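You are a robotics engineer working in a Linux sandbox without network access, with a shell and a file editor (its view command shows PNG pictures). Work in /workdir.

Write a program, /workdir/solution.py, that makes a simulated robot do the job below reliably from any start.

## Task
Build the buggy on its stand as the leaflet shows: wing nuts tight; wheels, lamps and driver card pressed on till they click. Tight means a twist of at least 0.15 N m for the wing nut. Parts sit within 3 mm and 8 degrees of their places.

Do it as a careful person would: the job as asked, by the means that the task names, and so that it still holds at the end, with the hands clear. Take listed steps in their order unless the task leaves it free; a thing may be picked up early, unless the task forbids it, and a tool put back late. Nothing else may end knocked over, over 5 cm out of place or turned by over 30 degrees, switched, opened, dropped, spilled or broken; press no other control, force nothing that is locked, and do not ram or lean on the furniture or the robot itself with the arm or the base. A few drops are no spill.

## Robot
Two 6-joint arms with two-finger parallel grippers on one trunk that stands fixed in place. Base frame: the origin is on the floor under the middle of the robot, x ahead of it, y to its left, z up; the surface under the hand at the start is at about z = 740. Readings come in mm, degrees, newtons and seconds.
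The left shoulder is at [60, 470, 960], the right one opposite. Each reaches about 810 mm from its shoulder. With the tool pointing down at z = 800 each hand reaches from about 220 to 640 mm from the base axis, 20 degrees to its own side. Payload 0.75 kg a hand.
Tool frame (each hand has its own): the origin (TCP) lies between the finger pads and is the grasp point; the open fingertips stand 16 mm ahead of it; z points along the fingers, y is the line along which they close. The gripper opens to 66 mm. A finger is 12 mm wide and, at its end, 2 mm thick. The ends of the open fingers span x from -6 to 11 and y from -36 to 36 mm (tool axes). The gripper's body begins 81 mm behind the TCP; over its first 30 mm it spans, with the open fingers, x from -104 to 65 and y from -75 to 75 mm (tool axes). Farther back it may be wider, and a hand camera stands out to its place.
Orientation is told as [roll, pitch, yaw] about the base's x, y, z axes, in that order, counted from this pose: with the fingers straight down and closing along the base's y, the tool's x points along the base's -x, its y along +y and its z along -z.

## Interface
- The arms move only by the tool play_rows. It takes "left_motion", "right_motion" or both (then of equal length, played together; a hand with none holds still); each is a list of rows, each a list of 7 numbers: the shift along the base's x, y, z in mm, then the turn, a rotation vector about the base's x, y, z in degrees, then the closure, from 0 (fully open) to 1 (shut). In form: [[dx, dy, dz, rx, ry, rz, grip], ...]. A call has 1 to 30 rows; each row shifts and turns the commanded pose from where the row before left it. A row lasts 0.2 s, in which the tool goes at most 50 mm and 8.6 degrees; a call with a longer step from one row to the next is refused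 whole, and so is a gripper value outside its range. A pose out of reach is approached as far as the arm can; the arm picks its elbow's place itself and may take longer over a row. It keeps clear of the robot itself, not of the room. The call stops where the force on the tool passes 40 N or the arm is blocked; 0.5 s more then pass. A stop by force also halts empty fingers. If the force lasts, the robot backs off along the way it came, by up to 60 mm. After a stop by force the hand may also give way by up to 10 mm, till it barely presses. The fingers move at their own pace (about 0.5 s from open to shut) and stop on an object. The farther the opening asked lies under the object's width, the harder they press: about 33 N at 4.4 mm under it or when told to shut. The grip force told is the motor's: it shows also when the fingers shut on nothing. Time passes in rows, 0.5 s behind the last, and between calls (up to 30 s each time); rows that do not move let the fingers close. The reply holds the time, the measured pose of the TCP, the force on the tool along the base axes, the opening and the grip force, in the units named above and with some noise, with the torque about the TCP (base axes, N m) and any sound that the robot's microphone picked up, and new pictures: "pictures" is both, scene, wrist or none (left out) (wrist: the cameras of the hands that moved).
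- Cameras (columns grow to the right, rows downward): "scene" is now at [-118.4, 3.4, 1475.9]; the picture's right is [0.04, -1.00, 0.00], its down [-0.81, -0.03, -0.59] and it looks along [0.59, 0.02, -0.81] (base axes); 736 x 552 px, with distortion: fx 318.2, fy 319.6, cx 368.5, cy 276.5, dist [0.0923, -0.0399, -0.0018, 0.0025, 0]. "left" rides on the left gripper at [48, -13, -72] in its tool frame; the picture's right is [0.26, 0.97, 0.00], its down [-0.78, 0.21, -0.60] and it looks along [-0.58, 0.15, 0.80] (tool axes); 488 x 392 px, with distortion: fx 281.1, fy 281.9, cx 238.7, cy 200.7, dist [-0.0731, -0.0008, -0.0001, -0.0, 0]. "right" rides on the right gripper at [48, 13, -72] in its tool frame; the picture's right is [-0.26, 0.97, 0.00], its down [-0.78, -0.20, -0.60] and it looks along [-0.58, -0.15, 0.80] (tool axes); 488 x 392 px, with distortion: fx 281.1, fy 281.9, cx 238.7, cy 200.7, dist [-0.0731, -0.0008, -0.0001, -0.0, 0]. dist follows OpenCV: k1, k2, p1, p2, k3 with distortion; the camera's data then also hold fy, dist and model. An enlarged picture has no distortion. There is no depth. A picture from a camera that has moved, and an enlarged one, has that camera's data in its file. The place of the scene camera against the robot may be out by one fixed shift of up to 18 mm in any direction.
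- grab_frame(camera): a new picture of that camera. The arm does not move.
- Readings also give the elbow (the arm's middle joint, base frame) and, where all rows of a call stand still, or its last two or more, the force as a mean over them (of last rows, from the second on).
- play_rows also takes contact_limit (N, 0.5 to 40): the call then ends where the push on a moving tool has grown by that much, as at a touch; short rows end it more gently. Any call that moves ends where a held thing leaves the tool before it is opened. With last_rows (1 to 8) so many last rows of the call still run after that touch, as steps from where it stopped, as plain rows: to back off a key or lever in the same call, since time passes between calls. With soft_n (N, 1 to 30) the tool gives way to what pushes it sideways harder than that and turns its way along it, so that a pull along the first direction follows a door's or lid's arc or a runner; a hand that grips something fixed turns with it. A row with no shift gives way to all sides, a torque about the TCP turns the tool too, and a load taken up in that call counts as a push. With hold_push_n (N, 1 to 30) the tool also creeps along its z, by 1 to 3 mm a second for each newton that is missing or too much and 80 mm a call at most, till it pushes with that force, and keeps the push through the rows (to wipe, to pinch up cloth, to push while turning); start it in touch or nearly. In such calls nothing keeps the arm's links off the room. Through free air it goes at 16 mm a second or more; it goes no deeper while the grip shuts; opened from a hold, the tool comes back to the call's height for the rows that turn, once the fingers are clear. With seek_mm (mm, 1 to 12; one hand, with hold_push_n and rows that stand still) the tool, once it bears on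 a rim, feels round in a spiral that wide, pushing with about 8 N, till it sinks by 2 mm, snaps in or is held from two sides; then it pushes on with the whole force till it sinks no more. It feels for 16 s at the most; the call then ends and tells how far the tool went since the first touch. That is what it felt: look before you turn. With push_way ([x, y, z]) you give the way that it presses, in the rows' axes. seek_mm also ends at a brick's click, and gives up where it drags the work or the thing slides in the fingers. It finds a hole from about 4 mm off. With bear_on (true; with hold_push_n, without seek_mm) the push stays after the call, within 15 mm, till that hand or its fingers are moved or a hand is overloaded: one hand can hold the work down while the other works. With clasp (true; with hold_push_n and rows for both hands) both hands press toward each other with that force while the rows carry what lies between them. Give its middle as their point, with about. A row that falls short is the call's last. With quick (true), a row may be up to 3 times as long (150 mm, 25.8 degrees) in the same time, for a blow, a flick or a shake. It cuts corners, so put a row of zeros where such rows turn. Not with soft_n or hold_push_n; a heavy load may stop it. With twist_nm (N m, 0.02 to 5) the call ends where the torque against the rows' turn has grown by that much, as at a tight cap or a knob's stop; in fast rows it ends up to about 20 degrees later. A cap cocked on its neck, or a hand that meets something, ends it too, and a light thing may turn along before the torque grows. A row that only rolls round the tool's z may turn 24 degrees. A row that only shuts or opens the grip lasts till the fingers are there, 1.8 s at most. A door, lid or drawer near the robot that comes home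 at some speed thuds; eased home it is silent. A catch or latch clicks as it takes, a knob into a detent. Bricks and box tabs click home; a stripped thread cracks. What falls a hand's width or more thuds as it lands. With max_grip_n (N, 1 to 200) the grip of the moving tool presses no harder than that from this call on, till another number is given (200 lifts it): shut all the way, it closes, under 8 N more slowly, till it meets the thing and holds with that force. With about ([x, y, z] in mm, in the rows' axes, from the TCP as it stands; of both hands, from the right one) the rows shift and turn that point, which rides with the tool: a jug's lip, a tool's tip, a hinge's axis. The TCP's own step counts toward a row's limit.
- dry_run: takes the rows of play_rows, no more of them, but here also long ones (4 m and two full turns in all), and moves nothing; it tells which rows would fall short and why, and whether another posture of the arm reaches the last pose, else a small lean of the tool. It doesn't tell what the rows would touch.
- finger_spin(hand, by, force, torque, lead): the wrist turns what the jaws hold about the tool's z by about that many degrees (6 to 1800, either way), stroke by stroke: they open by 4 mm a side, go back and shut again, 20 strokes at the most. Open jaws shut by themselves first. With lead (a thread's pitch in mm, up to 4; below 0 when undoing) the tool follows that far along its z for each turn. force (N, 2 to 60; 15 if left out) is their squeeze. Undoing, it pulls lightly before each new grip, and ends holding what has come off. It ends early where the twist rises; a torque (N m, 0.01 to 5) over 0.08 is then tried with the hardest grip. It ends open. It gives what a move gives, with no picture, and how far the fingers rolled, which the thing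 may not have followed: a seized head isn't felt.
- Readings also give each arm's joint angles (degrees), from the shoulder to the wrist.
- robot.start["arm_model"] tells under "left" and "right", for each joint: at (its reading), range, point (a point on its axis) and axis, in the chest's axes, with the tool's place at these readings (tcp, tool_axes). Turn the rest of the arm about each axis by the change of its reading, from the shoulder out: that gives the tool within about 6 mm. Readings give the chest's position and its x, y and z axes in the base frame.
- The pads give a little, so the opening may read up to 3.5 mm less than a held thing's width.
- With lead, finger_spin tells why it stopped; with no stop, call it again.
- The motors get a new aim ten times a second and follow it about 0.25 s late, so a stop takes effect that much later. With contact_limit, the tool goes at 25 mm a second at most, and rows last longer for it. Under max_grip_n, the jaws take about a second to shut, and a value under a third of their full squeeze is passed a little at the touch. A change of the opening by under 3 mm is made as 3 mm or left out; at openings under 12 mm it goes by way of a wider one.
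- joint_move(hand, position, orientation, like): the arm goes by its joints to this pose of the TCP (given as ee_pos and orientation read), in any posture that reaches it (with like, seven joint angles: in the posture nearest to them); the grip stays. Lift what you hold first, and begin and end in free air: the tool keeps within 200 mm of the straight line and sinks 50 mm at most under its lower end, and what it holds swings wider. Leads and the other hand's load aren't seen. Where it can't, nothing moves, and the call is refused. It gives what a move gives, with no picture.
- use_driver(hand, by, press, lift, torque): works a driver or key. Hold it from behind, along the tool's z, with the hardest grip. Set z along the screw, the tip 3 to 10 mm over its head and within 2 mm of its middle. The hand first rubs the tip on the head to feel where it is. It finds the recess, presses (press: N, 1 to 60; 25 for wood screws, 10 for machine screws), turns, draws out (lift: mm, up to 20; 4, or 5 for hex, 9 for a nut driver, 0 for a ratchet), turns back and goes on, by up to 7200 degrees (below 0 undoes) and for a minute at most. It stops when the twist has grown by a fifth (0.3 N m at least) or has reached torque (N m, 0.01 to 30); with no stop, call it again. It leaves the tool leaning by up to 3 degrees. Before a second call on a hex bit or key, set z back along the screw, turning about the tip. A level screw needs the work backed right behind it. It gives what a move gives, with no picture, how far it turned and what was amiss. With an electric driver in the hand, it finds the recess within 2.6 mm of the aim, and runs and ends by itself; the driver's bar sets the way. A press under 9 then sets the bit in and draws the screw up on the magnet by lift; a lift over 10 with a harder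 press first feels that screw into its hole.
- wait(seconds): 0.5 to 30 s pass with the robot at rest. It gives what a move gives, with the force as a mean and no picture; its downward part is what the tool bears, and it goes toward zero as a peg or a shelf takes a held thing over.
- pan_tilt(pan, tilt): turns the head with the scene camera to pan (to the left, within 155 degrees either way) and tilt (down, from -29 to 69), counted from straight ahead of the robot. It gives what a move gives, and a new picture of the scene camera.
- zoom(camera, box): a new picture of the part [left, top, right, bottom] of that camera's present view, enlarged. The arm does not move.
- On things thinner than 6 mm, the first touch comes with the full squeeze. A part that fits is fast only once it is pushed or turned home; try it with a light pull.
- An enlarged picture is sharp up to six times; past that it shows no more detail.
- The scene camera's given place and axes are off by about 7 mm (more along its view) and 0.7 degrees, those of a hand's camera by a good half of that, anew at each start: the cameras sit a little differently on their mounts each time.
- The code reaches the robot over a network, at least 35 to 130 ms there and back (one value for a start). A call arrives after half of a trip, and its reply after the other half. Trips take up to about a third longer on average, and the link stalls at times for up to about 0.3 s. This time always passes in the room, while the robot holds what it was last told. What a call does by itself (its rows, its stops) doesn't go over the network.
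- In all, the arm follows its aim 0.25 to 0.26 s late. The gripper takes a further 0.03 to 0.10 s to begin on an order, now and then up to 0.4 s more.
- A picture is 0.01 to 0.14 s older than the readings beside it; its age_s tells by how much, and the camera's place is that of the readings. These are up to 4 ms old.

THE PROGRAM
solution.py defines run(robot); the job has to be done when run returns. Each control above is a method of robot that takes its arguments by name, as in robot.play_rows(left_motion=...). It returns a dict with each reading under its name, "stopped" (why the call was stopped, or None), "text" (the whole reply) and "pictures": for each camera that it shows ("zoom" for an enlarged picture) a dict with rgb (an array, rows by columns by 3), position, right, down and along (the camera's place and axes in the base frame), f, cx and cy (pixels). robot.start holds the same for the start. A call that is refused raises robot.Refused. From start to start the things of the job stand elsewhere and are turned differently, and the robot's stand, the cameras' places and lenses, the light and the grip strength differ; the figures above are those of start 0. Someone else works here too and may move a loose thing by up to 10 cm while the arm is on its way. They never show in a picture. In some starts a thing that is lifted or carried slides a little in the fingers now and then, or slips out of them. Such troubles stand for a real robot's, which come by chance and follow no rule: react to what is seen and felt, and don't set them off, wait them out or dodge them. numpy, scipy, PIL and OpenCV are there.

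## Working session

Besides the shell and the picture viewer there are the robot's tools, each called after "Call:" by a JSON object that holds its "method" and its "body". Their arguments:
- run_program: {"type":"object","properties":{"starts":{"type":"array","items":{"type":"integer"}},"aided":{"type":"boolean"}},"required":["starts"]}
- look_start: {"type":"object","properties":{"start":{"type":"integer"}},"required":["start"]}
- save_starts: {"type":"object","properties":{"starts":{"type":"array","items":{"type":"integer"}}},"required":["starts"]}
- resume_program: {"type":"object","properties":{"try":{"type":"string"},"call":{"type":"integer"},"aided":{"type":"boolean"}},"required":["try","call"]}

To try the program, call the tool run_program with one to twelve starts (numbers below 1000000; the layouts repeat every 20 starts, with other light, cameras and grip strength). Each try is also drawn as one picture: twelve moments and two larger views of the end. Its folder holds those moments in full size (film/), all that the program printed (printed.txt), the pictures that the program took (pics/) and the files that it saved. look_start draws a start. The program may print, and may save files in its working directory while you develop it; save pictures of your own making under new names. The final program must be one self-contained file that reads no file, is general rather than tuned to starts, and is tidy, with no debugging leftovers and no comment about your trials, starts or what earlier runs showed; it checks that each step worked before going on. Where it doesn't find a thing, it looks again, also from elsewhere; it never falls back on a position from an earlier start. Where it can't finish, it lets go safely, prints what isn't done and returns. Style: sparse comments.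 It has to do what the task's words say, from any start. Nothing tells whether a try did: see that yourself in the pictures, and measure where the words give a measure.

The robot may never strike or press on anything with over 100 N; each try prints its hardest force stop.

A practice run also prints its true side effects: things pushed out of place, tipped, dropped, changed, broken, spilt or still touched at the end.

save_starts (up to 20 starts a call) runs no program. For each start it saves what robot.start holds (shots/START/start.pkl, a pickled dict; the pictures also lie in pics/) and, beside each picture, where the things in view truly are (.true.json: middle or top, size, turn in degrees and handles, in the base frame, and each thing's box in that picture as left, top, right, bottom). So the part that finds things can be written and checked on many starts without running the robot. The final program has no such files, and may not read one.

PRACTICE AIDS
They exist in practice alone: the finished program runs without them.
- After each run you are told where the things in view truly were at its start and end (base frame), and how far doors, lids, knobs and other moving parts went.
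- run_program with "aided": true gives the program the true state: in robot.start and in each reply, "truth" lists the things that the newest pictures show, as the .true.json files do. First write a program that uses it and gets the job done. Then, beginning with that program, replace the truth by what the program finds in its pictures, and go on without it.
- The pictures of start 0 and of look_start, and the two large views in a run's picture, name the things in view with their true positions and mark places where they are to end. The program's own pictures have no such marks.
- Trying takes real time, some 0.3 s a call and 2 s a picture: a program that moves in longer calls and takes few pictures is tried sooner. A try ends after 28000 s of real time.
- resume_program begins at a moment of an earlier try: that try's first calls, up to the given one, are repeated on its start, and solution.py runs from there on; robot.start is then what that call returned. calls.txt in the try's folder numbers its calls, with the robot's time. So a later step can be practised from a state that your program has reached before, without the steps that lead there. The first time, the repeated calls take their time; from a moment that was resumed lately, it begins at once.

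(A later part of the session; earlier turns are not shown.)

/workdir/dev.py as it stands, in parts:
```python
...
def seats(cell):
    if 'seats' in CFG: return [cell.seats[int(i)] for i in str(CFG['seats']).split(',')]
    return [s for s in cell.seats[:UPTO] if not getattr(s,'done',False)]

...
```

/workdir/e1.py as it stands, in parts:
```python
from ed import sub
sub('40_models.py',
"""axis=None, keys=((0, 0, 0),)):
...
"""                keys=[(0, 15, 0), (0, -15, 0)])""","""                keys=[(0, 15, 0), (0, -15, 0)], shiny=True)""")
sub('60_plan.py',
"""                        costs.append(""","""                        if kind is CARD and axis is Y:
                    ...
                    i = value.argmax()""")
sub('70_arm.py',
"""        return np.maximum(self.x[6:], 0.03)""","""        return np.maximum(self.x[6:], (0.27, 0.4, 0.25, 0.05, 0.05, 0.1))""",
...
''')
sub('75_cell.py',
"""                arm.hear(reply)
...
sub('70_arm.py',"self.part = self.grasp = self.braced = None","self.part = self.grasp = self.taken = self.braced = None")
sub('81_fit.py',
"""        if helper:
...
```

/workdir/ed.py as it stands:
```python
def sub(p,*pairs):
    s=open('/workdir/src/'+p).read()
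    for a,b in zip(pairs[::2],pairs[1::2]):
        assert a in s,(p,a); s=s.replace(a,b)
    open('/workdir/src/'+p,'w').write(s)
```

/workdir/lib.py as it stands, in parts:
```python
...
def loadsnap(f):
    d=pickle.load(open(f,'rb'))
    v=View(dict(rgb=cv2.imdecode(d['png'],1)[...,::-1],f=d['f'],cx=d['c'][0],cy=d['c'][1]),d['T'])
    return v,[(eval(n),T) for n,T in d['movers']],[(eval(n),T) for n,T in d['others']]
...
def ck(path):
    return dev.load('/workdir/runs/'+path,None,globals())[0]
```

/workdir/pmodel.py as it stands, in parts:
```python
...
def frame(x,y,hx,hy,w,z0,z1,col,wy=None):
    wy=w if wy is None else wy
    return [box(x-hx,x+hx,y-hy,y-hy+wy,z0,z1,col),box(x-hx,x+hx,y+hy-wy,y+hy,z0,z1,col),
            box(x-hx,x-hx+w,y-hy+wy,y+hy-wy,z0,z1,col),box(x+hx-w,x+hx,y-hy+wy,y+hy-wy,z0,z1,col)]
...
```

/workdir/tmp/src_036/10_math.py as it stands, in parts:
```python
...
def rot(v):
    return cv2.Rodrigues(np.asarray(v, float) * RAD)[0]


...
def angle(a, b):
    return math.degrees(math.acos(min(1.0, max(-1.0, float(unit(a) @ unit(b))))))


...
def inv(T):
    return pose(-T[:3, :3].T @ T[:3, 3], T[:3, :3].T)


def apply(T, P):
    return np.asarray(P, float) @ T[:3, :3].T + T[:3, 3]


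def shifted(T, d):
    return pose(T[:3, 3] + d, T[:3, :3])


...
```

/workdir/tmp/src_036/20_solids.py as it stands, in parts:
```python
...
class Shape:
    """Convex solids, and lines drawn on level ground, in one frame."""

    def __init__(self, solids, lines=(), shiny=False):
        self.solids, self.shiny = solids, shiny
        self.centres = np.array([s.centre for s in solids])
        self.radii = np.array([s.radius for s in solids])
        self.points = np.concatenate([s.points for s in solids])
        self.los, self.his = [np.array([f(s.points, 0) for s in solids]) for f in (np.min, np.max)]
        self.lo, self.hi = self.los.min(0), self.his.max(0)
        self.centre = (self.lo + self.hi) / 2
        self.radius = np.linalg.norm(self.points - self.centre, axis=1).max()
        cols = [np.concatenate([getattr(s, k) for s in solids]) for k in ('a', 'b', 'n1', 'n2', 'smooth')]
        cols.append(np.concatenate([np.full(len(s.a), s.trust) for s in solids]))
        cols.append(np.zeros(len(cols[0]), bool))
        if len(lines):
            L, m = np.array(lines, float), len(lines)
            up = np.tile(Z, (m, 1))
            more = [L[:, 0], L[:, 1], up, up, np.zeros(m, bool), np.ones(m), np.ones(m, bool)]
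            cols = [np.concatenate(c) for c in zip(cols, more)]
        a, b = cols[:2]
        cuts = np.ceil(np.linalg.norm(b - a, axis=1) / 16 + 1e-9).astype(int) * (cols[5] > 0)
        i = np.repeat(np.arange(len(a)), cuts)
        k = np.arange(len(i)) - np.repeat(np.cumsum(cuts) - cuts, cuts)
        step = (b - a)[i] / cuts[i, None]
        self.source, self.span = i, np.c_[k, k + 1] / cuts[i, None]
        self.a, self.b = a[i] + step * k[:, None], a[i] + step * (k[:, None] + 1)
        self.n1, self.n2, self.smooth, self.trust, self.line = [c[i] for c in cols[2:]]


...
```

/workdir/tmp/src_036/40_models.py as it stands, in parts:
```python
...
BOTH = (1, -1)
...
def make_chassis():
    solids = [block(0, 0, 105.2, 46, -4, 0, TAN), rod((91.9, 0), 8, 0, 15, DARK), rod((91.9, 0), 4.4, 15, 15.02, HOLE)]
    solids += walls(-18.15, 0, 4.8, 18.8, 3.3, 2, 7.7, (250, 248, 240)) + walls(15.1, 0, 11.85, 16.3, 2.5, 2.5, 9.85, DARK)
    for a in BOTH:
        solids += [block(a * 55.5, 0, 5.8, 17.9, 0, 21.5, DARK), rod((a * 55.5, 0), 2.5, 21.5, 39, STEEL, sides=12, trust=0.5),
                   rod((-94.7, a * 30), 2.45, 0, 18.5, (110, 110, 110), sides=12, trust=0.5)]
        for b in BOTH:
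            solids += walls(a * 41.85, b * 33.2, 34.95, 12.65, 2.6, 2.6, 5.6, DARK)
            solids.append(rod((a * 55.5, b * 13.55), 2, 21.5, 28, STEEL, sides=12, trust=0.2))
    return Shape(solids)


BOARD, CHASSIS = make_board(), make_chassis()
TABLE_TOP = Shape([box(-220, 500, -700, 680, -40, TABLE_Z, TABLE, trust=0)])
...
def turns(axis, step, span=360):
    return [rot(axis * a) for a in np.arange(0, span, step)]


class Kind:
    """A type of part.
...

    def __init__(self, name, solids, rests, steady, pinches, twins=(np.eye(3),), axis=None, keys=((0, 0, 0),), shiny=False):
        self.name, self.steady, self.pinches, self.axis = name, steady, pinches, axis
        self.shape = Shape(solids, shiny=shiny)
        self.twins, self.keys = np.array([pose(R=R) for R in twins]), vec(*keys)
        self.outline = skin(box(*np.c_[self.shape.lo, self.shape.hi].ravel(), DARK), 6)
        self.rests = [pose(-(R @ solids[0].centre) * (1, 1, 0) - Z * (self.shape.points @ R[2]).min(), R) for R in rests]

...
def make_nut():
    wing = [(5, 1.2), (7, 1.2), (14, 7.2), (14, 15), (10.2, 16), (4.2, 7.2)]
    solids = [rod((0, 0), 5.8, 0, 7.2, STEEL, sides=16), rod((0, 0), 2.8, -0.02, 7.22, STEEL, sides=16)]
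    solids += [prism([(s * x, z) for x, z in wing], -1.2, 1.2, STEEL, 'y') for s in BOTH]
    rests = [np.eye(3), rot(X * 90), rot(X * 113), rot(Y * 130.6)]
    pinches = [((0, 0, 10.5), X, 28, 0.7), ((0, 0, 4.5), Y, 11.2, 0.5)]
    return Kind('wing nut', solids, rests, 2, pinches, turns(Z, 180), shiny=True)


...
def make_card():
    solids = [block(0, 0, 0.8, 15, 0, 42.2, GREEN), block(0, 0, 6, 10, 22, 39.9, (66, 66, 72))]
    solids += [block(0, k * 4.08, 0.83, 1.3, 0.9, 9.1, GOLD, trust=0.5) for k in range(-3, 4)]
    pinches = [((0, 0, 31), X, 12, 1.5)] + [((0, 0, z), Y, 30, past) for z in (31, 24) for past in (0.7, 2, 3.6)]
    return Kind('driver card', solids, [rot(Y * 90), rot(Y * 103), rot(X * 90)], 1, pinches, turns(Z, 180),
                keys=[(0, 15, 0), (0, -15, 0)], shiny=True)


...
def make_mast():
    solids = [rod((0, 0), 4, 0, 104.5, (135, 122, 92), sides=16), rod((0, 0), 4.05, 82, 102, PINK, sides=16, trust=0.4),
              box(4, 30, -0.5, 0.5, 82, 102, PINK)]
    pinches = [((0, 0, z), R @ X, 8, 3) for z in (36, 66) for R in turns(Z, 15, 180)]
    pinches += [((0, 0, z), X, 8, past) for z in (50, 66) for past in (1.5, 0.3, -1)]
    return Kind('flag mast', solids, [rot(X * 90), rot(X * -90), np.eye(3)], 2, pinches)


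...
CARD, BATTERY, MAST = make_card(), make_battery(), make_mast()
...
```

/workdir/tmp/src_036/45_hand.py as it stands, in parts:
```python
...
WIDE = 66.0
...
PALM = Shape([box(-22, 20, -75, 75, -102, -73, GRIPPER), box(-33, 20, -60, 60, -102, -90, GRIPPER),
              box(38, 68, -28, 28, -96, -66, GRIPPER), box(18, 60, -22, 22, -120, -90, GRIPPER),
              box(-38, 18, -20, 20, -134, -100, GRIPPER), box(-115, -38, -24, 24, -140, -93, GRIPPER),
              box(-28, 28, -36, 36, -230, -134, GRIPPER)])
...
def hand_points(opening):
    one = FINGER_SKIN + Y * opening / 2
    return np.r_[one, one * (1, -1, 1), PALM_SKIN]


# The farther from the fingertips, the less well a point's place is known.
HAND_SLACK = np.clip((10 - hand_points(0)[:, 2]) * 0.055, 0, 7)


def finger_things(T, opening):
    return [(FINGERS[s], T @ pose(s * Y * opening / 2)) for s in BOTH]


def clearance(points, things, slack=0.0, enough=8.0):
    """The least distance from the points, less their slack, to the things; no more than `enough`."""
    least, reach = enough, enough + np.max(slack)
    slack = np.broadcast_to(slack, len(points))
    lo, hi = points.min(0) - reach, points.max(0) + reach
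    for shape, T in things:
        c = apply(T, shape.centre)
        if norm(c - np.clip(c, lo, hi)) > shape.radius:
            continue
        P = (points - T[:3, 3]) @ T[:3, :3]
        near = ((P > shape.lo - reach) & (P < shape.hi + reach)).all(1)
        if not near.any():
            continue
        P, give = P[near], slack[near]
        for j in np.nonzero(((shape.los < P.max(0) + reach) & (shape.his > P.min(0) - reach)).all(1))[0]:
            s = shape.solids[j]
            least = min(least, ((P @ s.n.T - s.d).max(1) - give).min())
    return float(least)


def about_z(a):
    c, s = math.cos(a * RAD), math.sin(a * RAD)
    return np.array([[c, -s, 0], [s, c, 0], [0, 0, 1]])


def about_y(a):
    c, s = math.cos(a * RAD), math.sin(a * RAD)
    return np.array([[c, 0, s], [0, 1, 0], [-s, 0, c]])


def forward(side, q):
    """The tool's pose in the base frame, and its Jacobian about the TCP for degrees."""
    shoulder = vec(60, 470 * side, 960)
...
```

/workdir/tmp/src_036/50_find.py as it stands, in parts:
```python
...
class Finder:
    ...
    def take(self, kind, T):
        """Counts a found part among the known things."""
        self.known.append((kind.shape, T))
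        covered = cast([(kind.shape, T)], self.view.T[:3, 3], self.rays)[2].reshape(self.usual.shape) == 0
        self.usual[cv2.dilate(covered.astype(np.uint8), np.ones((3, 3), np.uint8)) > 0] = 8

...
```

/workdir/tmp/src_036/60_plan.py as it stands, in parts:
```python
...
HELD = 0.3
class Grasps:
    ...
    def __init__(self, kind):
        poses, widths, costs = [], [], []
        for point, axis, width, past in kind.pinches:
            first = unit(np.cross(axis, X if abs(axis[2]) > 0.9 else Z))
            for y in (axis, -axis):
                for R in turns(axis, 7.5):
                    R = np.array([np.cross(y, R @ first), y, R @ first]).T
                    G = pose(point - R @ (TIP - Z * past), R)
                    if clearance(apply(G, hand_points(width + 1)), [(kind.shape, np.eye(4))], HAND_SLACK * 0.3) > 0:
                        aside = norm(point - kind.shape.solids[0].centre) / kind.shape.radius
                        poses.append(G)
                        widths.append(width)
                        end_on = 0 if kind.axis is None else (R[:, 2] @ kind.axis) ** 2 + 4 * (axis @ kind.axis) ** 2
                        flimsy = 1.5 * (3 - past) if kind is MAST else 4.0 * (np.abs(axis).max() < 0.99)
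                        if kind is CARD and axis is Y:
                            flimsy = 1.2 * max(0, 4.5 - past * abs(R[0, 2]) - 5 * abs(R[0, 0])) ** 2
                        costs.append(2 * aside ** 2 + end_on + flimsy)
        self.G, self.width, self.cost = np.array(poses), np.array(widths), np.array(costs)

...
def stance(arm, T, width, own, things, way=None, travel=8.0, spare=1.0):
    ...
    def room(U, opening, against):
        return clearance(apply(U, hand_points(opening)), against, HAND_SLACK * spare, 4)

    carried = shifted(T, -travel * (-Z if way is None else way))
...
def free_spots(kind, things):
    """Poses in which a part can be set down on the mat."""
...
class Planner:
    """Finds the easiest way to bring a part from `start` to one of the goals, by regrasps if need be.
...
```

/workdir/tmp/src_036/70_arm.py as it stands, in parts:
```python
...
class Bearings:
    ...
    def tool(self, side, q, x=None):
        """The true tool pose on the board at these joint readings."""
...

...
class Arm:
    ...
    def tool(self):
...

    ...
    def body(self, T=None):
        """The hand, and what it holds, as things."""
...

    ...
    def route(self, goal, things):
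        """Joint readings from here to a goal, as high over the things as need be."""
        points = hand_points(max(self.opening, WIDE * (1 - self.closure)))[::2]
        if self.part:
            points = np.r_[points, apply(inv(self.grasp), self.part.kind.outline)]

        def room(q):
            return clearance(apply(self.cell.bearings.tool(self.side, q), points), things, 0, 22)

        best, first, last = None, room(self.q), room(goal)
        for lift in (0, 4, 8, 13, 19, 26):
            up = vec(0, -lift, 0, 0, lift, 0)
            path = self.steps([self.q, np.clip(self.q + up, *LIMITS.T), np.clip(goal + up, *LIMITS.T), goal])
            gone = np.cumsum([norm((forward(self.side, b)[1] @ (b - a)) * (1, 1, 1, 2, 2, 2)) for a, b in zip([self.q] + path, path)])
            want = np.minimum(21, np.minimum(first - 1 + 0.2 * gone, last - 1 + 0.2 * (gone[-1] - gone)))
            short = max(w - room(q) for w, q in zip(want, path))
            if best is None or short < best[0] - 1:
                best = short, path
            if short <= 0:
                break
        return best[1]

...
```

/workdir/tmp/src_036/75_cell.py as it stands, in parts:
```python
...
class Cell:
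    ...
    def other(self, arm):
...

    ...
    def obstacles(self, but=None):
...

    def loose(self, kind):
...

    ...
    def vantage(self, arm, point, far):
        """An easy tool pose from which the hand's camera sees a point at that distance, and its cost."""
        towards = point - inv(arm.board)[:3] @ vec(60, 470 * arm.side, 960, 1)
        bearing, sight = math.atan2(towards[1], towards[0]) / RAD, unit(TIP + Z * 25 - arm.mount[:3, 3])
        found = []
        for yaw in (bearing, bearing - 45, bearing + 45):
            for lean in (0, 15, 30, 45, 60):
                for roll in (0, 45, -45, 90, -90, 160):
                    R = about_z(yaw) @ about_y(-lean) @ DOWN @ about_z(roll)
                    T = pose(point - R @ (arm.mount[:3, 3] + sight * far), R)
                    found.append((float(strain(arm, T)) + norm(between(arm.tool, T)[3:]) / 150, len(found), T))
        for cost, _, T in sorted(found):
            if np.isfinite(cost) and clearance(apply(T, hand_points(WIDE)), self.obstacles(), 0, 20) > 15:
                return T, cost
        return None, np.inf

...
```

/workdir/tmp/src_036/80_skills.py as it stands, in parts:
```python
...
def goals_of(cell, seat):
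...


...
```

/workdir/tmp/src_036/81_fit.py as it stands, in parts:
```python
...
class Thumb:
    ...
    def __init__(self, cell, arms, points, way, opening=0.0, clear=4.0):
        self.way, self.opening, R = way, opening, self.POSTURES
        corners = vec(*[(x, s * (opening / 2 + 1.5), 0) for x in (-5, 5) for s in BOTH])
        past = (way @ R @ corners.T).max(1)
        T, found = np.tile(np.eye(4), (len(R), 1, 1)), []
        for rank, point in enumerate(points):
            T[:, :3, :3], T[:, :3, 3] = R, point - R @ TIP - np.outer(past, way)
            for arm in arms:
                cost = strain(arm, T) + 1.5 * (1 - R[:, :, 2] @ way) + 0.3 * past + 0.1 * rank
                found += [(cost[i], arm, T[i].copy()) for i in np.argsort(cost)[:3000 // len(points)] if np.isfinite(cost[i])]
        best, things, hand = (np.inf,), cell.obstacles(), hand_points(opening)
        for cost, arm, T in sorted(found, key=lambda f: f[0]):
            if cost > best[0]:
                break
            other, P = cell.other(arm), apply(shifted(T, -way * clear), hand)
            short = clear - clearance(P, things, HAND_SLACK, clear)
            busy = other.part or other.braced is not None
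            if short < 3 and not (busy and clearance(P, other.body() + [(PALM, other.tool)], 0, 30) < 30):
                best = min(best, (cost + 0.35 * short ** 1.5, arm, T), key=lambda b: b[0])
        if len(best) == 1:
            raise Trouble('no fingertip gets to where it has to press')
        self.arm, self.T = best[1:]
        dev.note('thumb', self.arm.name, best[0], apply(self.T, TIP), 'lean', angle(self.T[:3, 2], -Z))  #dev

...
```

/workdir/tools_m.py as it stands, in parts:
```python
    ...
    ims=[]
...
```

View /workdir/tmp/a.png

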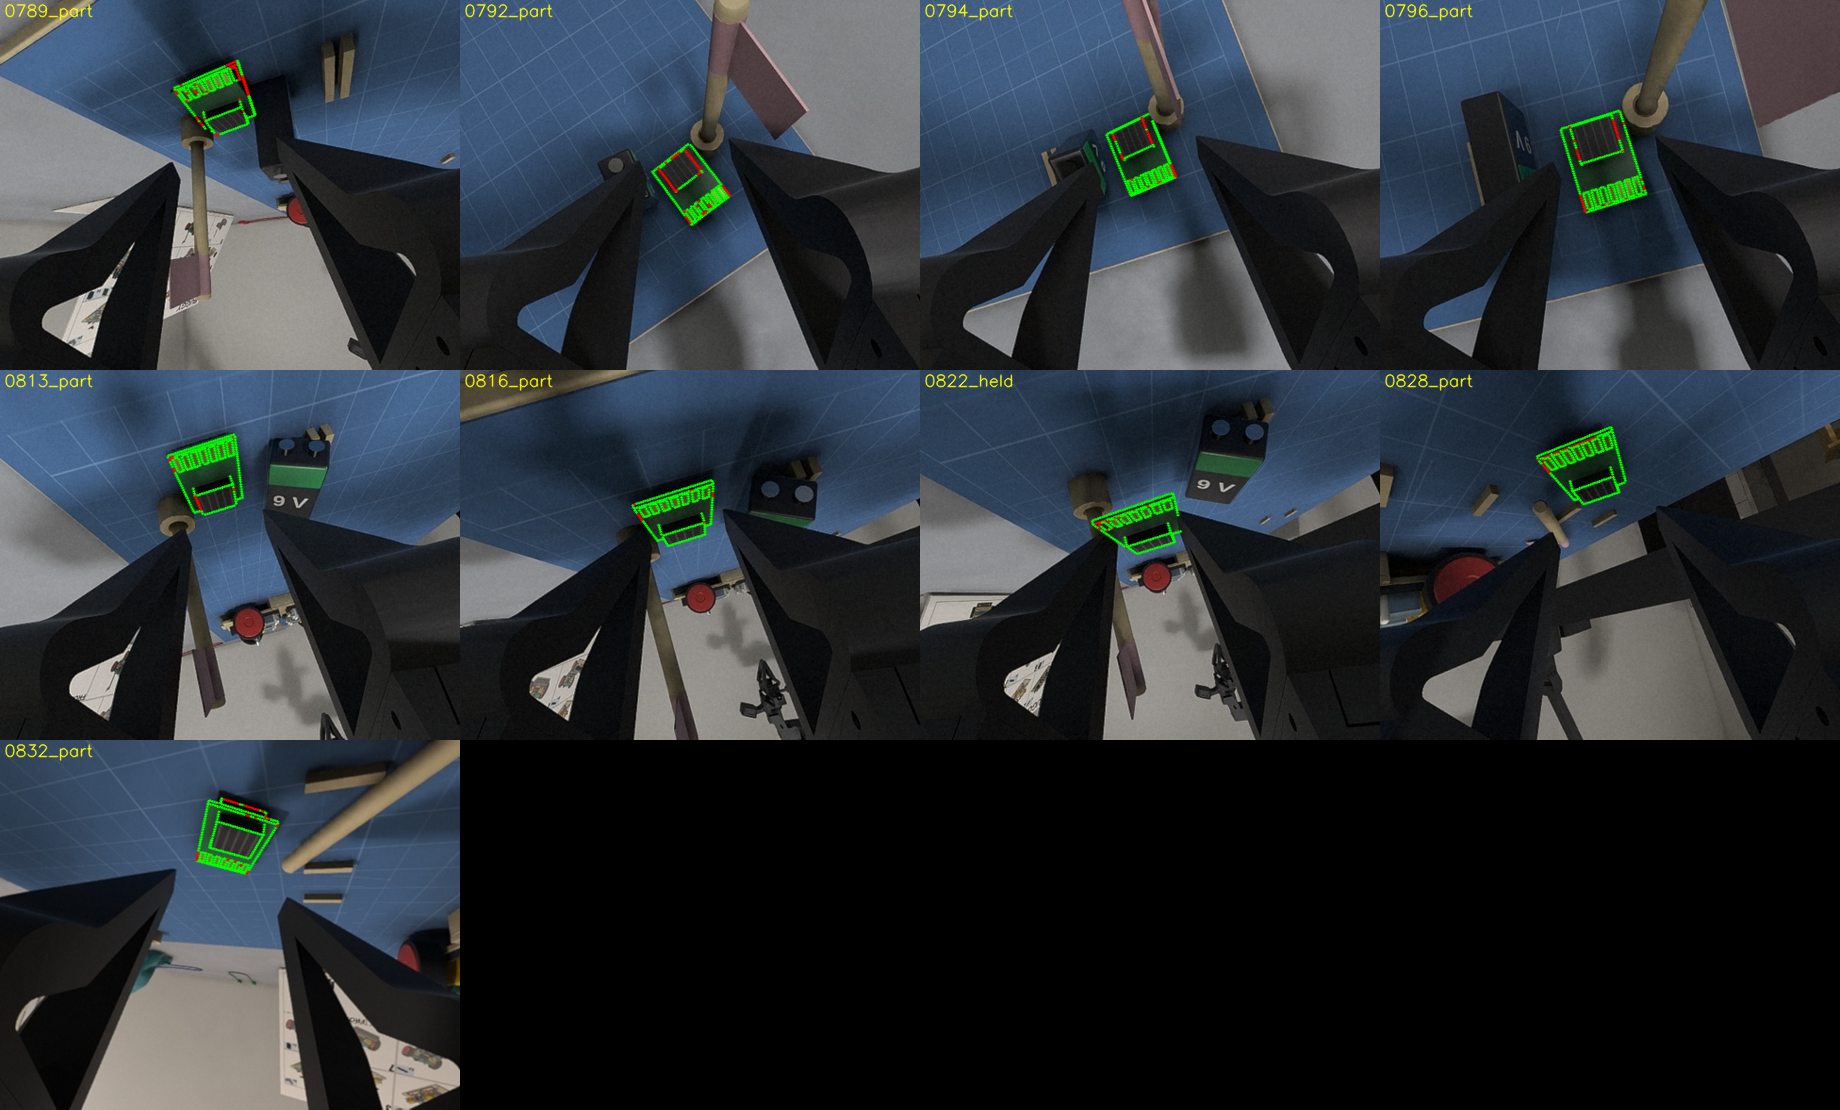

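```bash
cd /workdir; cat > e_a.py <<'EOF'
from ed import sub
sub('20_solids.py', '''    """Convex solids, and lines drawn on level ground, in one frame."""

    def __init__(self, solids, lines=(), shiny=False):
        self.solids, self.shiny = solids, shiny
''', '''    """Convex solids, and lines drawn on level ground, in one frame. Spikes are small balls along what is thin."""

    def __init__(self, solids, lines=(), shiny=False, spikes=()):
        self.solids, self.shiny, self.spikes = solids, shiny, np.reshape(spikes, (-1, 4))
''')
sub('40_models.py', '''    return Shape(solids)


BOARD''', '''    return Shape(solids, spikes=[(a * 55.5, 0, 36.5, 2.5) for a in BOTH] + [(-94.7, a * 30, 16, 2.5) for a in BOTH])


BOARD''',
'''twins=(np.eye(3),), axis=None, keys=((0, 0, 0),), shiny=False):
        self.name, self.steady, self.pinches, self.axis = name, steady, pinches, axis
        self.shape = Shape(solids, shiny=shiny)''', '''twins=(np.eye(3),), axis=None, keys=((0, 0, 0),), **looks):
        self.name, self.steady, self.pinches, self.axis = name, steady, pinches, axis
        self.shape = Shape(solids, **looks)''',
'''pinches, turns(Z, 180), shiny=True)''', '''pinches, turns(Z, 180), shiny=True, spikes=[(s * 12, 0, 14, 1.5) for s in BOTH])''',
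'''keys=[(0, 15, 0), (0, -15, 0)], shiny=True)''', '''keys=[(0, 15, 0), (0, -15, 0)], shiny=True, spikes=[(0, s * 14, 41.3, 0.8) for s in BOTH])''',
'''    return Kind('flag mast', solids, [rot(X * 90), rot(X * -90), np.eye(3)], 2, pinches)''',
'''    spikes = [(0, 0, z, 4) for z in range(4, 104, 4)] + [(x, 0, z, 0.5) for x in (12, 21, 30) for z in (82, 92, 102)]
    return Kind('flag mast', solids, [rot(X * 90), rot(X * -90), np.eye(3)], 2, pinches, spikes=spikes)''')
sub('45_hand.py', '''# The farther from the fingertips, the less well a point's place is known.
HAND_SLACK = np.clip((10 - hand_points(0)[:, 2]) * 0.055, 0, 7)


''', '''def hand_slack(points):
    """The farther from the fingertips, the less well a point's place is known."""
    return np.clip((10 - points[:, 2]) * 0.055, 0, 7)


''', '''    return float(least)


''', '''    return float(least)


def hand_room(T, opening, things, spare=1.0, enough=4.0):
    """How far the hand at T keeps from the things, with `spare` times its slack; no more than `enough`."""
    points, back = hand_points(opening), inv(T)
    least = clearance(apply(T, points), things, hand_slack(points) * spare, enough)
    thin = [np.c_[apply(back @ U, shape.spikes[:, :3]), shape.spikes[:, 3]] for shape, U in things if len(shape.spikes)]
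    if thin and least > 0:
        thin, hand = np.concatenate(thin), finger_things(np.eye(4), opening) + [(PALM, np.eye(4))]
        least = clearance(thin[:, :3], hand, thin[:, 3] + hand_slack(thin) * spare, least)
    return least


''')
sub('60_plan.py', '''if clearance(apply(G, hand_points(width + 1)), [(kind.shape, np.eye(4))], HAND_SLACK * 0.3) > 0:''',
'''if hand_room(G, width + 1, [(kind.shape, np.eye(4))], HELD) > 0:''',
'''        return clearance(apply(U, hand_points(opening)), against, HAND_SLACK * spare, 4)
''', '''        return hand_room(U, opening, against, spare)
''')
sub('81_fit.py', '''            other, P = cell.other(arm), apply(shifted(T, -way * clear), hand)
            short = clear - clearance(P, things, HAND_SLACK, clear)
            busy = other.part or other.braced is not None
            if short < 3 and not (busy and clearance(P, other.body() + [(PALM, other.tool)], 0, 30) < 30):''',
'''            other, before = cell.other(arm), shifted(T, -way * clear)
            short = clear - hand_room(before, opening, things, 1, clear)
            busy = other.part or other.braced is not None
            if short < 3 and not (busy and hand_room(before, opening, other.body() + [(PALM, other.tool)], 0, 30) < 30):''',
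'''        best, things, hand = (np.inf,), cell.obstacles(), hand_points(opening)''', '''        best, things = (np.inf,), cell.obstacles()''')
sub('75_cell.py', 'clearance(apply(T, hand_points(WIDE)), self.obstacles(), 0, 20) > 15', 'hand_room(T, WIDE, self.obstacles(), 0, 20) > 15')
sub('70_arm.py', '''        points = hand_points(max(self.opening, WIDE * (1 - self.closure)))[::2]
        if self.part:
            points = np.r_[points, apply(inv(self.grasp), self.part.kind.outline)]

        def room(q):
            return clearance(apply(self.cell.bearings.tool(self.side, q), points), things, 0, 22)
''', '''        def room(q):
            T = self.cell.bearings.tool(self.side, q)
            least = hand_room(T, max(self.opening, WIDE * (1 - self.closure)), things, 0, 22)
            return clearance(apply(T @ inv(self.grasp), self.part.kind.outline), things, 0, least) if self.part else least
''')
EOF
PYTHONPATH=. python e_a.py; grep -n "HAND_SLACK" src/*; cat > t63.py <<'EOF'
from lib import *
import time
cell=ck('036_start38/ck_828.pkl') if 0 else ck('036_start38/ck_786.pkl')
print(len(hand_points(0)))
for p in cell.parts:
    if not p.seat: print(p.kind.name,p.T[:3,3],p.centre)
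card,bat,mast=[cell.loose(k)[0] for k in (CARD,BATTERY,MAST)]
def plan(part,seat,without=()):
    things=[t for t in cell.obstacles(part) if not any(t[0] is w.kind.shape for w in without)]
    ends=(goals_of(cell,seat),seat.way,seat.travel-seat.drop) if seat else (free_spots(part.kind,things),)
    for spare in(1,HELD):
        t=time.time(); leg=Planner(part.kind,cell.arms,things,spare=spare).plan(part.T,*ends)
        print(part.kind.name,seat and 'seat',[w.kind.name for w in without],spare,'%.0fs'%(time.time()-t),leg and (leg.arm.name,round(leg.cost,1),[i[:2] for i in leg.info[0]],'room',round(leg.take.room,1),leg.take.back,'lean',round(angle(leg.take.T[:3,2],-Z))),flush=True)
        if leg: break
plan(card,cell.seats[15]); plan(card,cell.seats[15],[bat]); plan(card,cell.seats[15],[mast]); plan(bat,None); plan(bat,cell.seats[16])
EOF
./r t63.py
```

```text
2146
driver card [  82.42 -382.89   14.42] [  87.3  -362.82   10.08]
flag mast [ 118.59 -342.54   -0.07] [ 116.97 -355.1    52.25]
battery [-134.74  294.23   13.09] [-134.49  318.08   13.09]
driver card seat [] 1 9s ('right', np.float64(36.2), [('r', np.float64(4.8)), ('r', np.float64(14.3)), ('r', np.float64(3.7)), ('r', np.float64(3.7)), ('l', np.float64(7.4)), ('l', np.float64(2.3))], 'room', 3.7, array([-0.12, -0.33,  0.94]), 'lean', 41)
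driver card seat ['battery'] 1 9s ('right', np.float64(36.2), [('r', np.float64(4.8)), ('r', np.float64(14.3)), ('r', np.float64(3.7)), ('r', np.float64(3.7)), ('l', np.float64(7.4)), ('l', np.float64(2.3))], 'room', 3.7, array([-0.12, -0.33,  0.94]), 'lean', 41)
driver card seat ['flag mast'] 1 5s ('right', np.float64(13.6), [('r', np.float64(0.2)), ('r', np.float64(3.7)), ('l', np.float64(7.4)), ('l', np.float64(2.3))], 'room', 3.5, array([0., 0., 1.]), 'lean', 7)
battery None [] 1 17s ('left', np.float64(0.0), [('l', np.float64(0.0)), ('l', np.float64(0.0))], 'room', 4.0, array([0., 0., 1.]), 'lean', 7)
battery seat [] 1 1s ('left', np.float64(10.4), [('l', np.float64(0.0)), ('l', np.float64(2.5)), ('l', np.float64(6.4)), ('l', np.float64(1.4))], 'room', 4.0, array([0., 0., 1.]), 'lean', 7)
```

```bash
cd /workdir; grep -hE " (survey|sweep) " runs/036_start*/log.txt runs/035_start*/log.txt | sed "s/[(),']//g; s/np.float64//g" | cut -c1-420; cat t17.py t19.py | head -70
```

```text
8 9s survey [motor 0.84 motor 0.84 _ 0.82 motor 0.79 motor 0.78 wheel 0.73 wheel 0.73 wheel 0.73 wheel 0.72 _ 0.62 clamp bar 0.75 clamp bar 0.74 _ 0.61 _ 0.43 driver card 0.82 _ 0.53 _ 0.47 lamp 0.84 flag mast 0.79 _ 0.6 battery 0.76 _ 0.48 _ 0.47 _ 0.46 bumper 0.89 _ 0.79 _ 0.78 _ 0.45 wing nut 0.84 wing nut 0.81 _ 0.61 _ 0.53 _ 0.51] LACKING [lamp]
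18 44s sweep [-143.2 -161.5 0.0] [lamp 0.63]
877 1283s survey [flag mast 0.8 _ 0.59 battery 0.57 _ 0.44 _ 0.43] LACKING []
8 9s survey [motor 0.83 motor 0.8 motor 0.77 motor 0.76 _ 0.48 wheel 0.79 wheel 0.76 wheel 0.74 wheel 0.73 _ 0.68 _ 0.61 clamp bar 0.76 clamp bar 0.73 _ 0.52 driver card 0.81 _ 0.46 _ 0.44 lamp 0.84 lamp 0.77 _ 0.43 flag mast 0.78 _ 0.55 battery 0.73 _ 0.7 _ 0.45 bumper 0.66 _ 0.66 wing nut 0.82 wing nut 0.81 _ 0.69 _ 0.68 _ 0.51] LACKING []
56 116s survey [motor 0.81 motor 0.81 motor 0.79 motor 0.77 _ 0.63 wheel 0.77 wheel 0.76 _ 0.76 wheel 0.73 wheel 0.7 _ 0.65 clamp bar 0.76 clamp bar 0.75 _ 0.61 driver card 0.76 _ 0.47 _ 0.45 lamp 0.88 lamp 0.76 flag mast 0.77 _ 0.57 _ 0.48 battery 0.78 _ 0.77 bumper 0.56 _ 0.49 wing nut 0.86 wing nut 0.84 _ 0.83 _ 0.6 _ 0.53] LACKING []
8 9s survey [motor 0.82 motor 0.82 motor 0.81 motor 0.79 _ 0.58 wheel 0.78 wheel 0.76 wheel 0.69 wheel 0.62 clamp bar 0.75 clamp bar 0.75 _ 0.62 _ 0.44 driver card 0.85 _ 0.47 _ 0.44 _ 0.43 lamp 0.82 lamp 0.76 _ 0.46 flag mast 0.75 _ 0.56 battery 0.72 _ 0.72 _ 0.44 _ 0.43 bumper 0.82 _ 0.82 _ 0.82 _ 0.43 wing nut 0.87 wing nut 0.85 _ 0.65 _ 0.62 _ 0.48] LACKING []
37 73s survey [motor 0.83 motor 0.81 motor 0.78 motor 0.78 _ 0.76 wheel 0.77 wheel 0.72 wheel 0.69 wheel 0.68 clamp bar 0.75 _ 0.74 clamp bar 0.74 driver card 0.82 _ 0.44 lamp 0.82 lamp 0.71 _ 0.46 flag mast 0.75 _ 0.53 battery 0.72 _ 0.5 _ 0.47 bumper 0.86 _ 0.86 _ 0.86 _ 0.49 wing nut 0.9 wing nut 0.87 _ 0.72 _ 0.58] LACKING []
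925 1373s survey [] LACKING []
8 9s survey [motor 0.85 _ 0.85 motor 0.83 motor 0.76 motor 0.75 _ 0.56 wheel 0.78 _ 0.77 wheel 0.76 wheel 0.74 wheel 0.73 _ 0.72 clamp bar 0.74 clamp bar 0.74 _ 0.63 _ 0.42 driver card 0.51 lamp 0.9 lamp 0.87 _ 0.44 flag mast 0.8 _ 0.54 _ 0.48 _ 0.44 bumper 0.5 _ 0.47 _ 0.46 _ 0.43 wing nut 0.9 wing nut 0.83 _ 0.68 _ 0.58 _ 0.54] LACKING [battery]
18 47s sweep [-143.2 -161.5 0.0] [_ 0.44]
20 51s sweep [-174.2 -374.3 0.0] []
22 55s sweep [65.3 -428.5 0.0] [_ 0.47]
24 58s sweep [111.8 -204.2 0.0] []
26 62s sweep [-2.1 -323.3 0.0] [battery 0.57 _ 0.47]
59 140s survey [motor 0.84 motor 0.81 motor 0.81 motor 0.76 wheel 0.77 wheel 0.74 wheel 0.7 wheel 0.66 _ 0.57 _ 0.56 clamp bar 0.76 clamp bar 0.76 _ 0.62 driver card 0.52 _ 0.43 lamp 0.91 lamp 0.88 flag mast 0.8 _ 0.58 battery 0.49 _ 0.49 wing nut 0.9 wing nut 0.83 _ 0.55 _ 0.52 _ 0.47] LACKING []
811 1344s survey [driver card 0.64 _ 0.43 flag mast 0.8 _ 0.57 _ 0.46 battery 0.67 _ 0.45] LACKING []
909 1520s survey [flag mast 0.61] LACKING []
979 1740s survey [] LACKING []
988 1757s survey [] LACKING [flag mast]
990 1766s sweep [-127.8 -168.7 0.0] []
992 1770s sweep [-172.0 -396.0 0.0] []
994 1775s sweep [59.4 -416.2 0.0] []
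996 1778s sweep [80.4 -231.5 0.0] [_ 0.45]
998 1782s sweep [-0.9 -299.5 0.0] []
1000 1786s sweep [144.7 -49.2 0.0] []
1003 1796s sweep [-131.0 165.6 0.0] []
1005 1801s sweep [-127.1 411.3 0.0] []
1007 1806s sweep [78.0 427.4 0.0] []
1009 1810s sweep [98.5 230.7 0.0] []
1011 1814s sweep [-25.2 320.5 0.0] []
1014 1819s sweep [123.9 24.7 0.0] [_ 0.48]
1019 1827s survey [flag mast 0.45] LACKING []
8 9s survey [motor 0.83 motor 0.83 _ 0.83 motor 0.78 _ 0.78 motor 0.77 wheel 0.76 wheel 0.75 _ 0.74 wheel 0.73 wheel 0.65 _ 0.64 clamp bar 0.76 clamp bar 0.75 _ 0.62 _ 0.43 driver card 0.83 _ 0.45 lamp 0.69 lamp 0.66 _ 0.42 flag mast 0.81 _ 0.61 _ 0.43 battery 0.64 _ 0.64 bumper 0.58 _ 0.54 _ 0.52 wing nut 0.84 wing nut 0.83 _ 0.61 _ 0.55 _ 0.52] LACKING []
50 94s survey [motor 0.83 motor 0.81 motor 0.81 motor 0.81 wheel 0.78 wheel 0.76 wheel 0.7 wheel 0.69 clamp bar 0.77 clamp bar 0.77 _ 0.62 _ 0.56 _ 0.43 driver card 0.7 _ 0.42 lamp 0.8 lamp 0.65 flag mast 0.77 _ 0.63 battery 0.64 bumper 0.67 _ 0.67 wing nut 0.83 wing nut 0.82 _ 0.66 _ 0.52 _ 0.45] LACKING []
8 9s survey [motor 0.84 motor 0.82 motor 0.82 _ 0.82 motor 0.8 wheel 0.78 wheel 0.77 wheel 0.71 wheel 0.69 _ 0.46 clamp bar 0.77 clamp bar 0.77 _ 0.61 _ 0.46 driver card 0.83 _ 0.46 lamp 0.78 lamp 0.73 flag mast 0.72 _ 0.59 battery 0.67 _ 0.44 _ 0.44 bumper 0.77 _ 0.77 _ 0.76 _ 0.45 wing nut 0.92 wing nut 0.86 _ 0.83 _ 0.61 _ 0.48] LACKING []
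32 62s survey [motor 0.85 motor 0.82 motor 0.79 motor 0.77 wheel 0.76 wheel 0.76 wheel 0.69 wheel 0.67 _ 0.66 _ 0.43 clamp bar 0.77 clamp bar 0.77 _ 0.63 _ 0.46 _ 0.43 driver card 0.84 _ 0.44 _ 0.43 lamp 0.75 lamp 0.68 flag mast 0.78 _ 0.61 battery 0.61 bumper 0.72 _ 0.72 _ 0.54 wing nut 0.9 wing nut 0.83 _ 0.8 _ 0.58 _ 0.47] LACKING []
315 476s survey [wheel 0.8 wheel 0.78 wheel 0.72 wheel 0.68 _ 0.65 driver card 0.84 _ 0.46 _ 0.43 lamp 0.76 lamp 0.6 flag mast 0.72 _ 0.58 battery 0.6 bumper 0.78 _ 0.78 _ 0.78 wing nut 0.9 _ 0.66 _ 0.45] LACKING []
370 586s survey [wheel 0.81 wheel 0.77 wheel 0.74 wheel 0.72 driver card 0.84 _ 0.46 lamp 0.76 lamp 0.61 flag mast 0.73 _ 0.47 battery 0.63 bumper 0.77 _ 0.77 _ 0.52 _ 0.44 wing nut 0.9 _ 0.61 _ 0.46] LACKING []
8 8s survey [motor 0.83 motor 0.83 motor 0.8 motor 0.74 _ 0.62 wheel 0.77 _ 0.77 wheel 0.74 wheel 0.72 wheel 0.64 clamp bar 0.76 clamp bar 0.74 _ 0.62 _ 0.43 driver card 0.82 _ 0.47 _ 0.47 lamp 0.79 lamp 0.6 flag mast 0.77 _ 0.61 _ 0.58 battery 0.64 _ 0.62 bumper 0.63 _ 0.56 _ 0.54 wing nut 0.84 wing nut 0.83 _ 0.63 _ 0.59 _ 0.56] LACKING []
637 896s survey [wheel 0.77 wheel 0.75 wheel 0.72 wheel 0.67 driver card 0.83 _ 0.48 _ 0.44 lamp 0.77 lamp 0.64 flag mast 0.73 _ 0.58 battery 0.65 bumper 0.71 _ 0.7 _ 0.57] LACKING []
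648 924s survey [wheel 0.76 wheel 0.75 wheel 0.7 wheel 0.69 _ 0.68 _ 0.66 driver card 0.82 _ 0.5 lamp 0.76 lamp 0.65 flag mast 0.72 _ 0.59 battery 0.65 bumper 0.72 _ 0.72 _ 0.72 _ 0.43 wing nut 0.57 _ 0.51 _ 0.49 _ 0.48] LACKING []
664 988s survey [wheel 0.78 wheel 0.7 _ 0.7 wheel 0.68 _ 0.67 wheel 0.5 _ 0.44 driver card 0.82 _ 0.47 lamp 0.77 lamp 0.65 _ 0.49 _ 0.43 flag mast 0.72 _ 0.54 battery 0.64 bumper 0.72 _ 0.72 wing nut 0.69 _ 0.59 _ 0.58 _ 0.56] LACKING []
720 1104s survey [wheel 0.7 wheel 0.67 wheel 0.66 _ 0.56 wheel 0.49 _ 0.46 driver card 0.82 _ 0.51 _ 0.47 lamp 0.77 lamp 0.63 flag mast 0.72 _ 0.62 battery 0.65 bumper 0.71 _ 0.71 wing nut 0.61 _ 0.6 _ 0.57 _ 0.54] LACKING []
729 1127s survey [wheel 0.72 wheel 0.66 _ 0.56 wheel 0.49 _ 0.49 wheel 0.46 driver card 0.83 _ 0.47 lamp 0.77 lamp 0.65 _ 0.42 flag mast 0.72 _ 0.57 battery 0.63 bumper 0.72 _ 0.72 _ 0.5 wing nut 0.61 _ 0.59 _ 0.58 _ 0.57] LACKING []
738 1148s survey [_ 0.75 wheel 0.71 wheel 0.69 _ 0.65 _ 0.55 wheel 0.46 _ 0.45 _ 0.74 driver card 0.82 _ 0.47 lamp 0.77 lamp 0.66 flag mast 0.72 _ 0.56 battery 0.64 bumper 0.72 _ 0.44 _ 0.42 wing nut 0.62 _ 0.59 _ 0.57 _ 0.56] LACKING [wheel]
8 9s survey [motor 0.84 motor 0.83 motor 0.82 _ 0.81 motor 0.79 wheel 0.78 wheel 0.77 wheel 0.72 wheel 0.71 _ 0.71 _ 0.57 clamp bar 0.78 clamp bar 0.77 _ 0.66 _ 0.45 driver card 0.86 lamp 0.79 lamp 0.62 flag mast 0.73 _ 0.55 _ 0.45 battery 0.49 _ 0.49 _ 0.46 bumper 0.72 _ 0.7 _ 0.55 _ 0.43 wing nut 0.85 wing nut 0.85 _ 0.83 _ 0.53 _ 0.45] LACKING []
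82 232s survey [motor 0.84 motor 0.81 motor 0.8 motor 0.78 _ 0.57 wheel 0.77 wheel 0.77 wheel 0.69 wheel 0.67 _ 0.65 clamp bar 0.76 clamp bar 0.76 _ 0.64 _ 0.44 driver card 0.73 lamp 0.91 lamp 0.9 flag mast 0.79 _ 0.59 battery 0.46 bumper 0.77 _ 0.54 _ 0.53 wing nut 0.85 wing nut 0.84 _ 0.63 _ 0.56 _ 0.48] LACKING []
303 540s survey [wheel 0.68 wheel 0.67 wheel 0.66 wheel 0.57 _ 0.53 driver card 0.75 _ 0.52 lamp 0.83 lamp 0.83 flag mast 0.65 _ 0.48 battery 0.55 bumper 0.51 _ 0.49 _ 0.48 _ 0.45 wing nut 0.55 _ 0.54 _ 0.54 _ 0.48] LACKING []
335 592s survey [wheel 0.67 wheel 0.66 wheel 0.62 wheel 0.58 _ 0.54 driver card 0.77 _ 0.49 _ 0.49 _ 0.47 lamp 0.84 lamp 0.84 _ 0.45 flag mast 0.64 battery 0.51 bumper 0.5 _ 0.45 wing nut 0.66 _ 0.52 _ 0.5 _ 0.48] LACKING []
393 697s survey [wheel 0.73 wheel 0.63 wheel 0.59 wheel 0.54 _ 0.51 _ 0.51 driver card 0.69 _ 0.62 _ 0.43 lamp 0.78 lamp 0.74 _ 0.43 flag mast 0.58 _ 0.43 battery 0.6 _ 0.58 bumper 0.48 _ 0.48 _ 0.43 _ 0.42 wing nut 0.69 _ 0.68 _ 0.64 _ 0.61] LACKING []
416 771s survey [wheel 0.71 wheel 0.66 wheel 0.57 wheel 0.52 _ 0.51 driver card 0.75 _ 0.69 _ 0.5 lamp 0.8 lamp 0.77 flag mast 0.57 battery 0.59 _ 0.53 bumper 0.54 _ 0.49 wing nut 0.67 _ 0.65 _ 0.61 _ 0.6] LACKING []
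434 816s survey [wheel 0.72 wheel 0.62 wheel 0.59 wheel 0.48 _ 0.46 driver card 0.74 _ 0.72 _ 0.49 _ 0.47 lamp 0.75 lamp 0.74 _ 0.42 flag mast 0.57 _ 0.44 _ 0.43 bumper 0.51 _ 0.45 _ 0.45 _ 0.43 wing nut 0.68 _ 0.67 _ 0.62 _ 0.58] LACKING []
467 876s survey [wheel 0.7 wheel 0.62 wheel 0.58 wheel 0.54 _ 0.5 _ 0.44 driver card 0.73 _ 0.72 _ 0.5 lamp 0.79 lamp 0.79 _ 0.44 _ 0.43 _ 0.44 bumper 0.56 _ 0.54 wing nut 0.68 _ 0.67 _ 0.67 _ 0.65] LACKING []
from lib import *
import time,sys,json
ORDER=[(MOTOR,4),(WHEEL,4),(BAR,2),(CARD,1),(LAMP,2),(MAST,1),(BATTERY,1),(BUMPER,1),(NUT,2)]
def scene(s):
    d=glob.glob(f'runs/00[45]_start{s}/pics')[0]
    TB=mat_pose(View(loadpic(d+'/002_scene.png')))
    v=mosaic([loadpic(d+f'/00{k}_zoom.png') for k in(3,4,5)]); T0=v.T.copy(); v.T=inv(TB)@v.T
    known=[(BOARD,np.eye(4)),(CHASSIS,ON_STAND),(TABLE_TOP,np.eye(4))]
    for pr in(spread(6,(.8,.8,.6)),spread(2,.3)):
        f=track([v],known,[],vec(0,0,0),pr,900); v.T=inv(f.M)@v.T
    return v,known,T0@inv(v.T),f.quality
if __name__=='__main__':
  ims=[];out=pickle.load(open('tmp/found.pkl','rb')) if os.path.exists('tmp/found.pkl') else {}
  for s in map(int,sys.argv[1:]):
    t=time.time(); v,known,TB,q=scene(s); t1=time.time(); F=Finder(v,known,vec(0,0,0),750); t2=time.time(); parts=[]
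    for k,n in ORDER:
        f=F.find(k,n)
        if 0<len(f)<n: f+=F.find(k,n-len(f))
        parts+=[(k,T) for T in f]
    print(s,TB[:3,3].round(),rotvec(TB[:3,:3]).round(1),round(q,2),len(parts),'t %.1f %.1f %.1f'%(t1-t,t2-t1,time.time()-t2),' '.join('%s%d'%(n[:2] if n!='wing nut' else 'nu',100*x) for n,x in F.last))
    out=pickle.load(open('tmp/found.pkl','rb')); out[s]=(TB,[(k.name,T) for k,T in parts]); pickle.dump(out,open('tmp/found.pkl','wb'))
    uv=v.project(np.array([[x,y,z] for x,z in((-220,0),(200,60)) for y in(-450,450)]))[0]; a=np.maximum(uv.min(0),0).astype(int); b=uv.max(0).astype(int)
    ims.append(overlay(v,[(k.shape,T) for k,T in parts],known,count=900)[a[1]:b[1],a[0]:b[0]])
    if len(sys.argv)==2: ims.append(cv2.resize(np.dstack([np.uint8(np.clip(F.usual*128,0,255))]*3),(v.w,v.h))[a[1]:b[1],a[0]:b[0]])
  montage(ims,1 if len(ims)<4 else 2,'tmp/a.png',w=1500 if len(ims)<4 else 980)
# compare found parts with the truth
from lib import *
import json
out=pickle.load(open('tmp/found.pkl','rb')); K={k.name:k for k in(MOTOR,WHEEL,BAR,CARD,LAMP,MAST,BATTERY,BUMPER,NUT)}
CXY=[(470,50),(470,50),(470,150),(520,50),(470,0),(470,100),(570,100),(470,100),(520,0),(470,0),(470,0),(470,50),(420,50),(520,0),(520,0),(470,0),(470,100),(420,50),(520,100),(470,50)]
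if __name__=='__main__':
  for s,(TB,parts) in sorted(out.items()):
    th=json.load(open(f'shots/{s}/pics/000_scene.true.json'))['things']; o=vec(CXY[s][0]-5,CXY[s][1],749); bad=[]
    for t in th:
        c=vec(*t['centre'])-o; cand=[(norm(apply(T,K[n].shape.centre)-c),n,T) for n,T in parts if n.split()[-1] in t['name']]
        if not cand: 
            if 'chassis' not in t['name']: bad.append(t['name']+' missing')
            continue
        e,n,T=min(cand,key=lambda x:x[0])
        if e>3.5: bad.append('%s %.0f'%(n,e))
    for n,T in parts:
        if n=='wheel' and T[1,1]*np.sign(T[1,3])<.99: bad.append('wheel dir %.2f'%(T[1,1]*np.sign(T[1,3])))
        if n=='motor' and T[1,1]*np.sign(T[1,3])<.99: bad.append('motor dir')
    print(s,len(parts),bad)
```

```bash
cd /workdir; cat > t63.py <<'EOF'
from lib import *
import time
cell=ck('036_start38/ck_786.pkl')
card,bat,mast=[cell.loose(k)[0] for k in (CARD,BATTERY,MAST)]
v,m,o=loadsnap('runs/036_start38/dbg/0816_part.pkl'); card.T=m[0][1]
for s,T in o:
    if s is BATTERY.shape: bat.T=T
    if s is MAST.shape: mast.T=T
for p in (card,bat,mast): print(p.kind.name,p.centre,p.T[:3,2],p.T[:3,0])
def plan(part,seat,without=()):
    things=[t for t in cell.obstacles(part) if not any(t[0] is w.kind.shape for w in without)]
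    ends=(goals_of(cell,seat),seat.way,seat.travel-seat.drop) if seat else (free_spots(part.kind,things),)
    for spare in(1,HELD):
        t=time.time(); leg=Planner(part.kind,cell.arms,things,spare=spare).plan(part.T,*ends)
        print(part.kind.name,seat and 'seat',[w.kind.name for w in without],spare,'%.0fs'%(time.time()-t),leg and (leg.arm.name,'%.1f'%leg.cost,' '.join('%s%.1f'%i[:2] for i in leg.info[0]),'room',round(leg.take.room,1),leg.take.back,'lean',round(angle(leg.take.T[:3,2],-Z)),leg.take.opening),flush=True)
        if leg: break
if __name__=='__main__':
  plan(card,cell.seats[15]); plan(card,cell.seats[15],[bat]); plan(card,cell.seats[15],[mast]); plan(bat,None); plan(bat,cell.seats[16])
EOF
./r t63.py
```

```text
driver card [  91.94 -359.17    6.06] [-0.04  1.   -0.  ] [ 0.01  0.   -1.  ]
battery [  51.98 -350.33   10.46] [ 0.02 -1.   -0.02] [-0.4   0.01 -0.92]
flag mast [ 116.97 -355.18   52.26] [-0.02  0.01  1.  ] [-0.05 -1.    0.01]
driver card seat [] 1 7s ('right', '25.0', 'r9.4 r5.9 l7.4 l2.3', 'room', 0.8, array([0., 0., 1.]), 'lean', 32, np.int64(40))
driver card seat ['battery'] 1 5s ('right', '17.8', 'r4.1 r4.1 l7.4 l2.3', 'room', 1.6, array([-0.06, -0.32,  0.94]), 'lean', 38, np.int64(46))
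driver card seat ['flag mast'] 1 7s ('right', '18.9', 'r5.2 r4.1 l7.4 l2.3', 'room', 1.2, array([0., 0., 1.]), 'lean', 38, np.int64(35))
battery None [] 1 280s ('right', '5.0', 'r3.8 r1.1', 'room', 1.8, array([ 0.16, -0.71,  0.68]), 'lean', 47, np.float64(31.2))
battery seat [] 1 5s ('right', '13.9', 'r6.5 r4.9 l2.5 l0.0', 'room', 2.9, array([ 0.2 , -0.62,  0.76]), 'lean', 40, np.float64(31.2))
```

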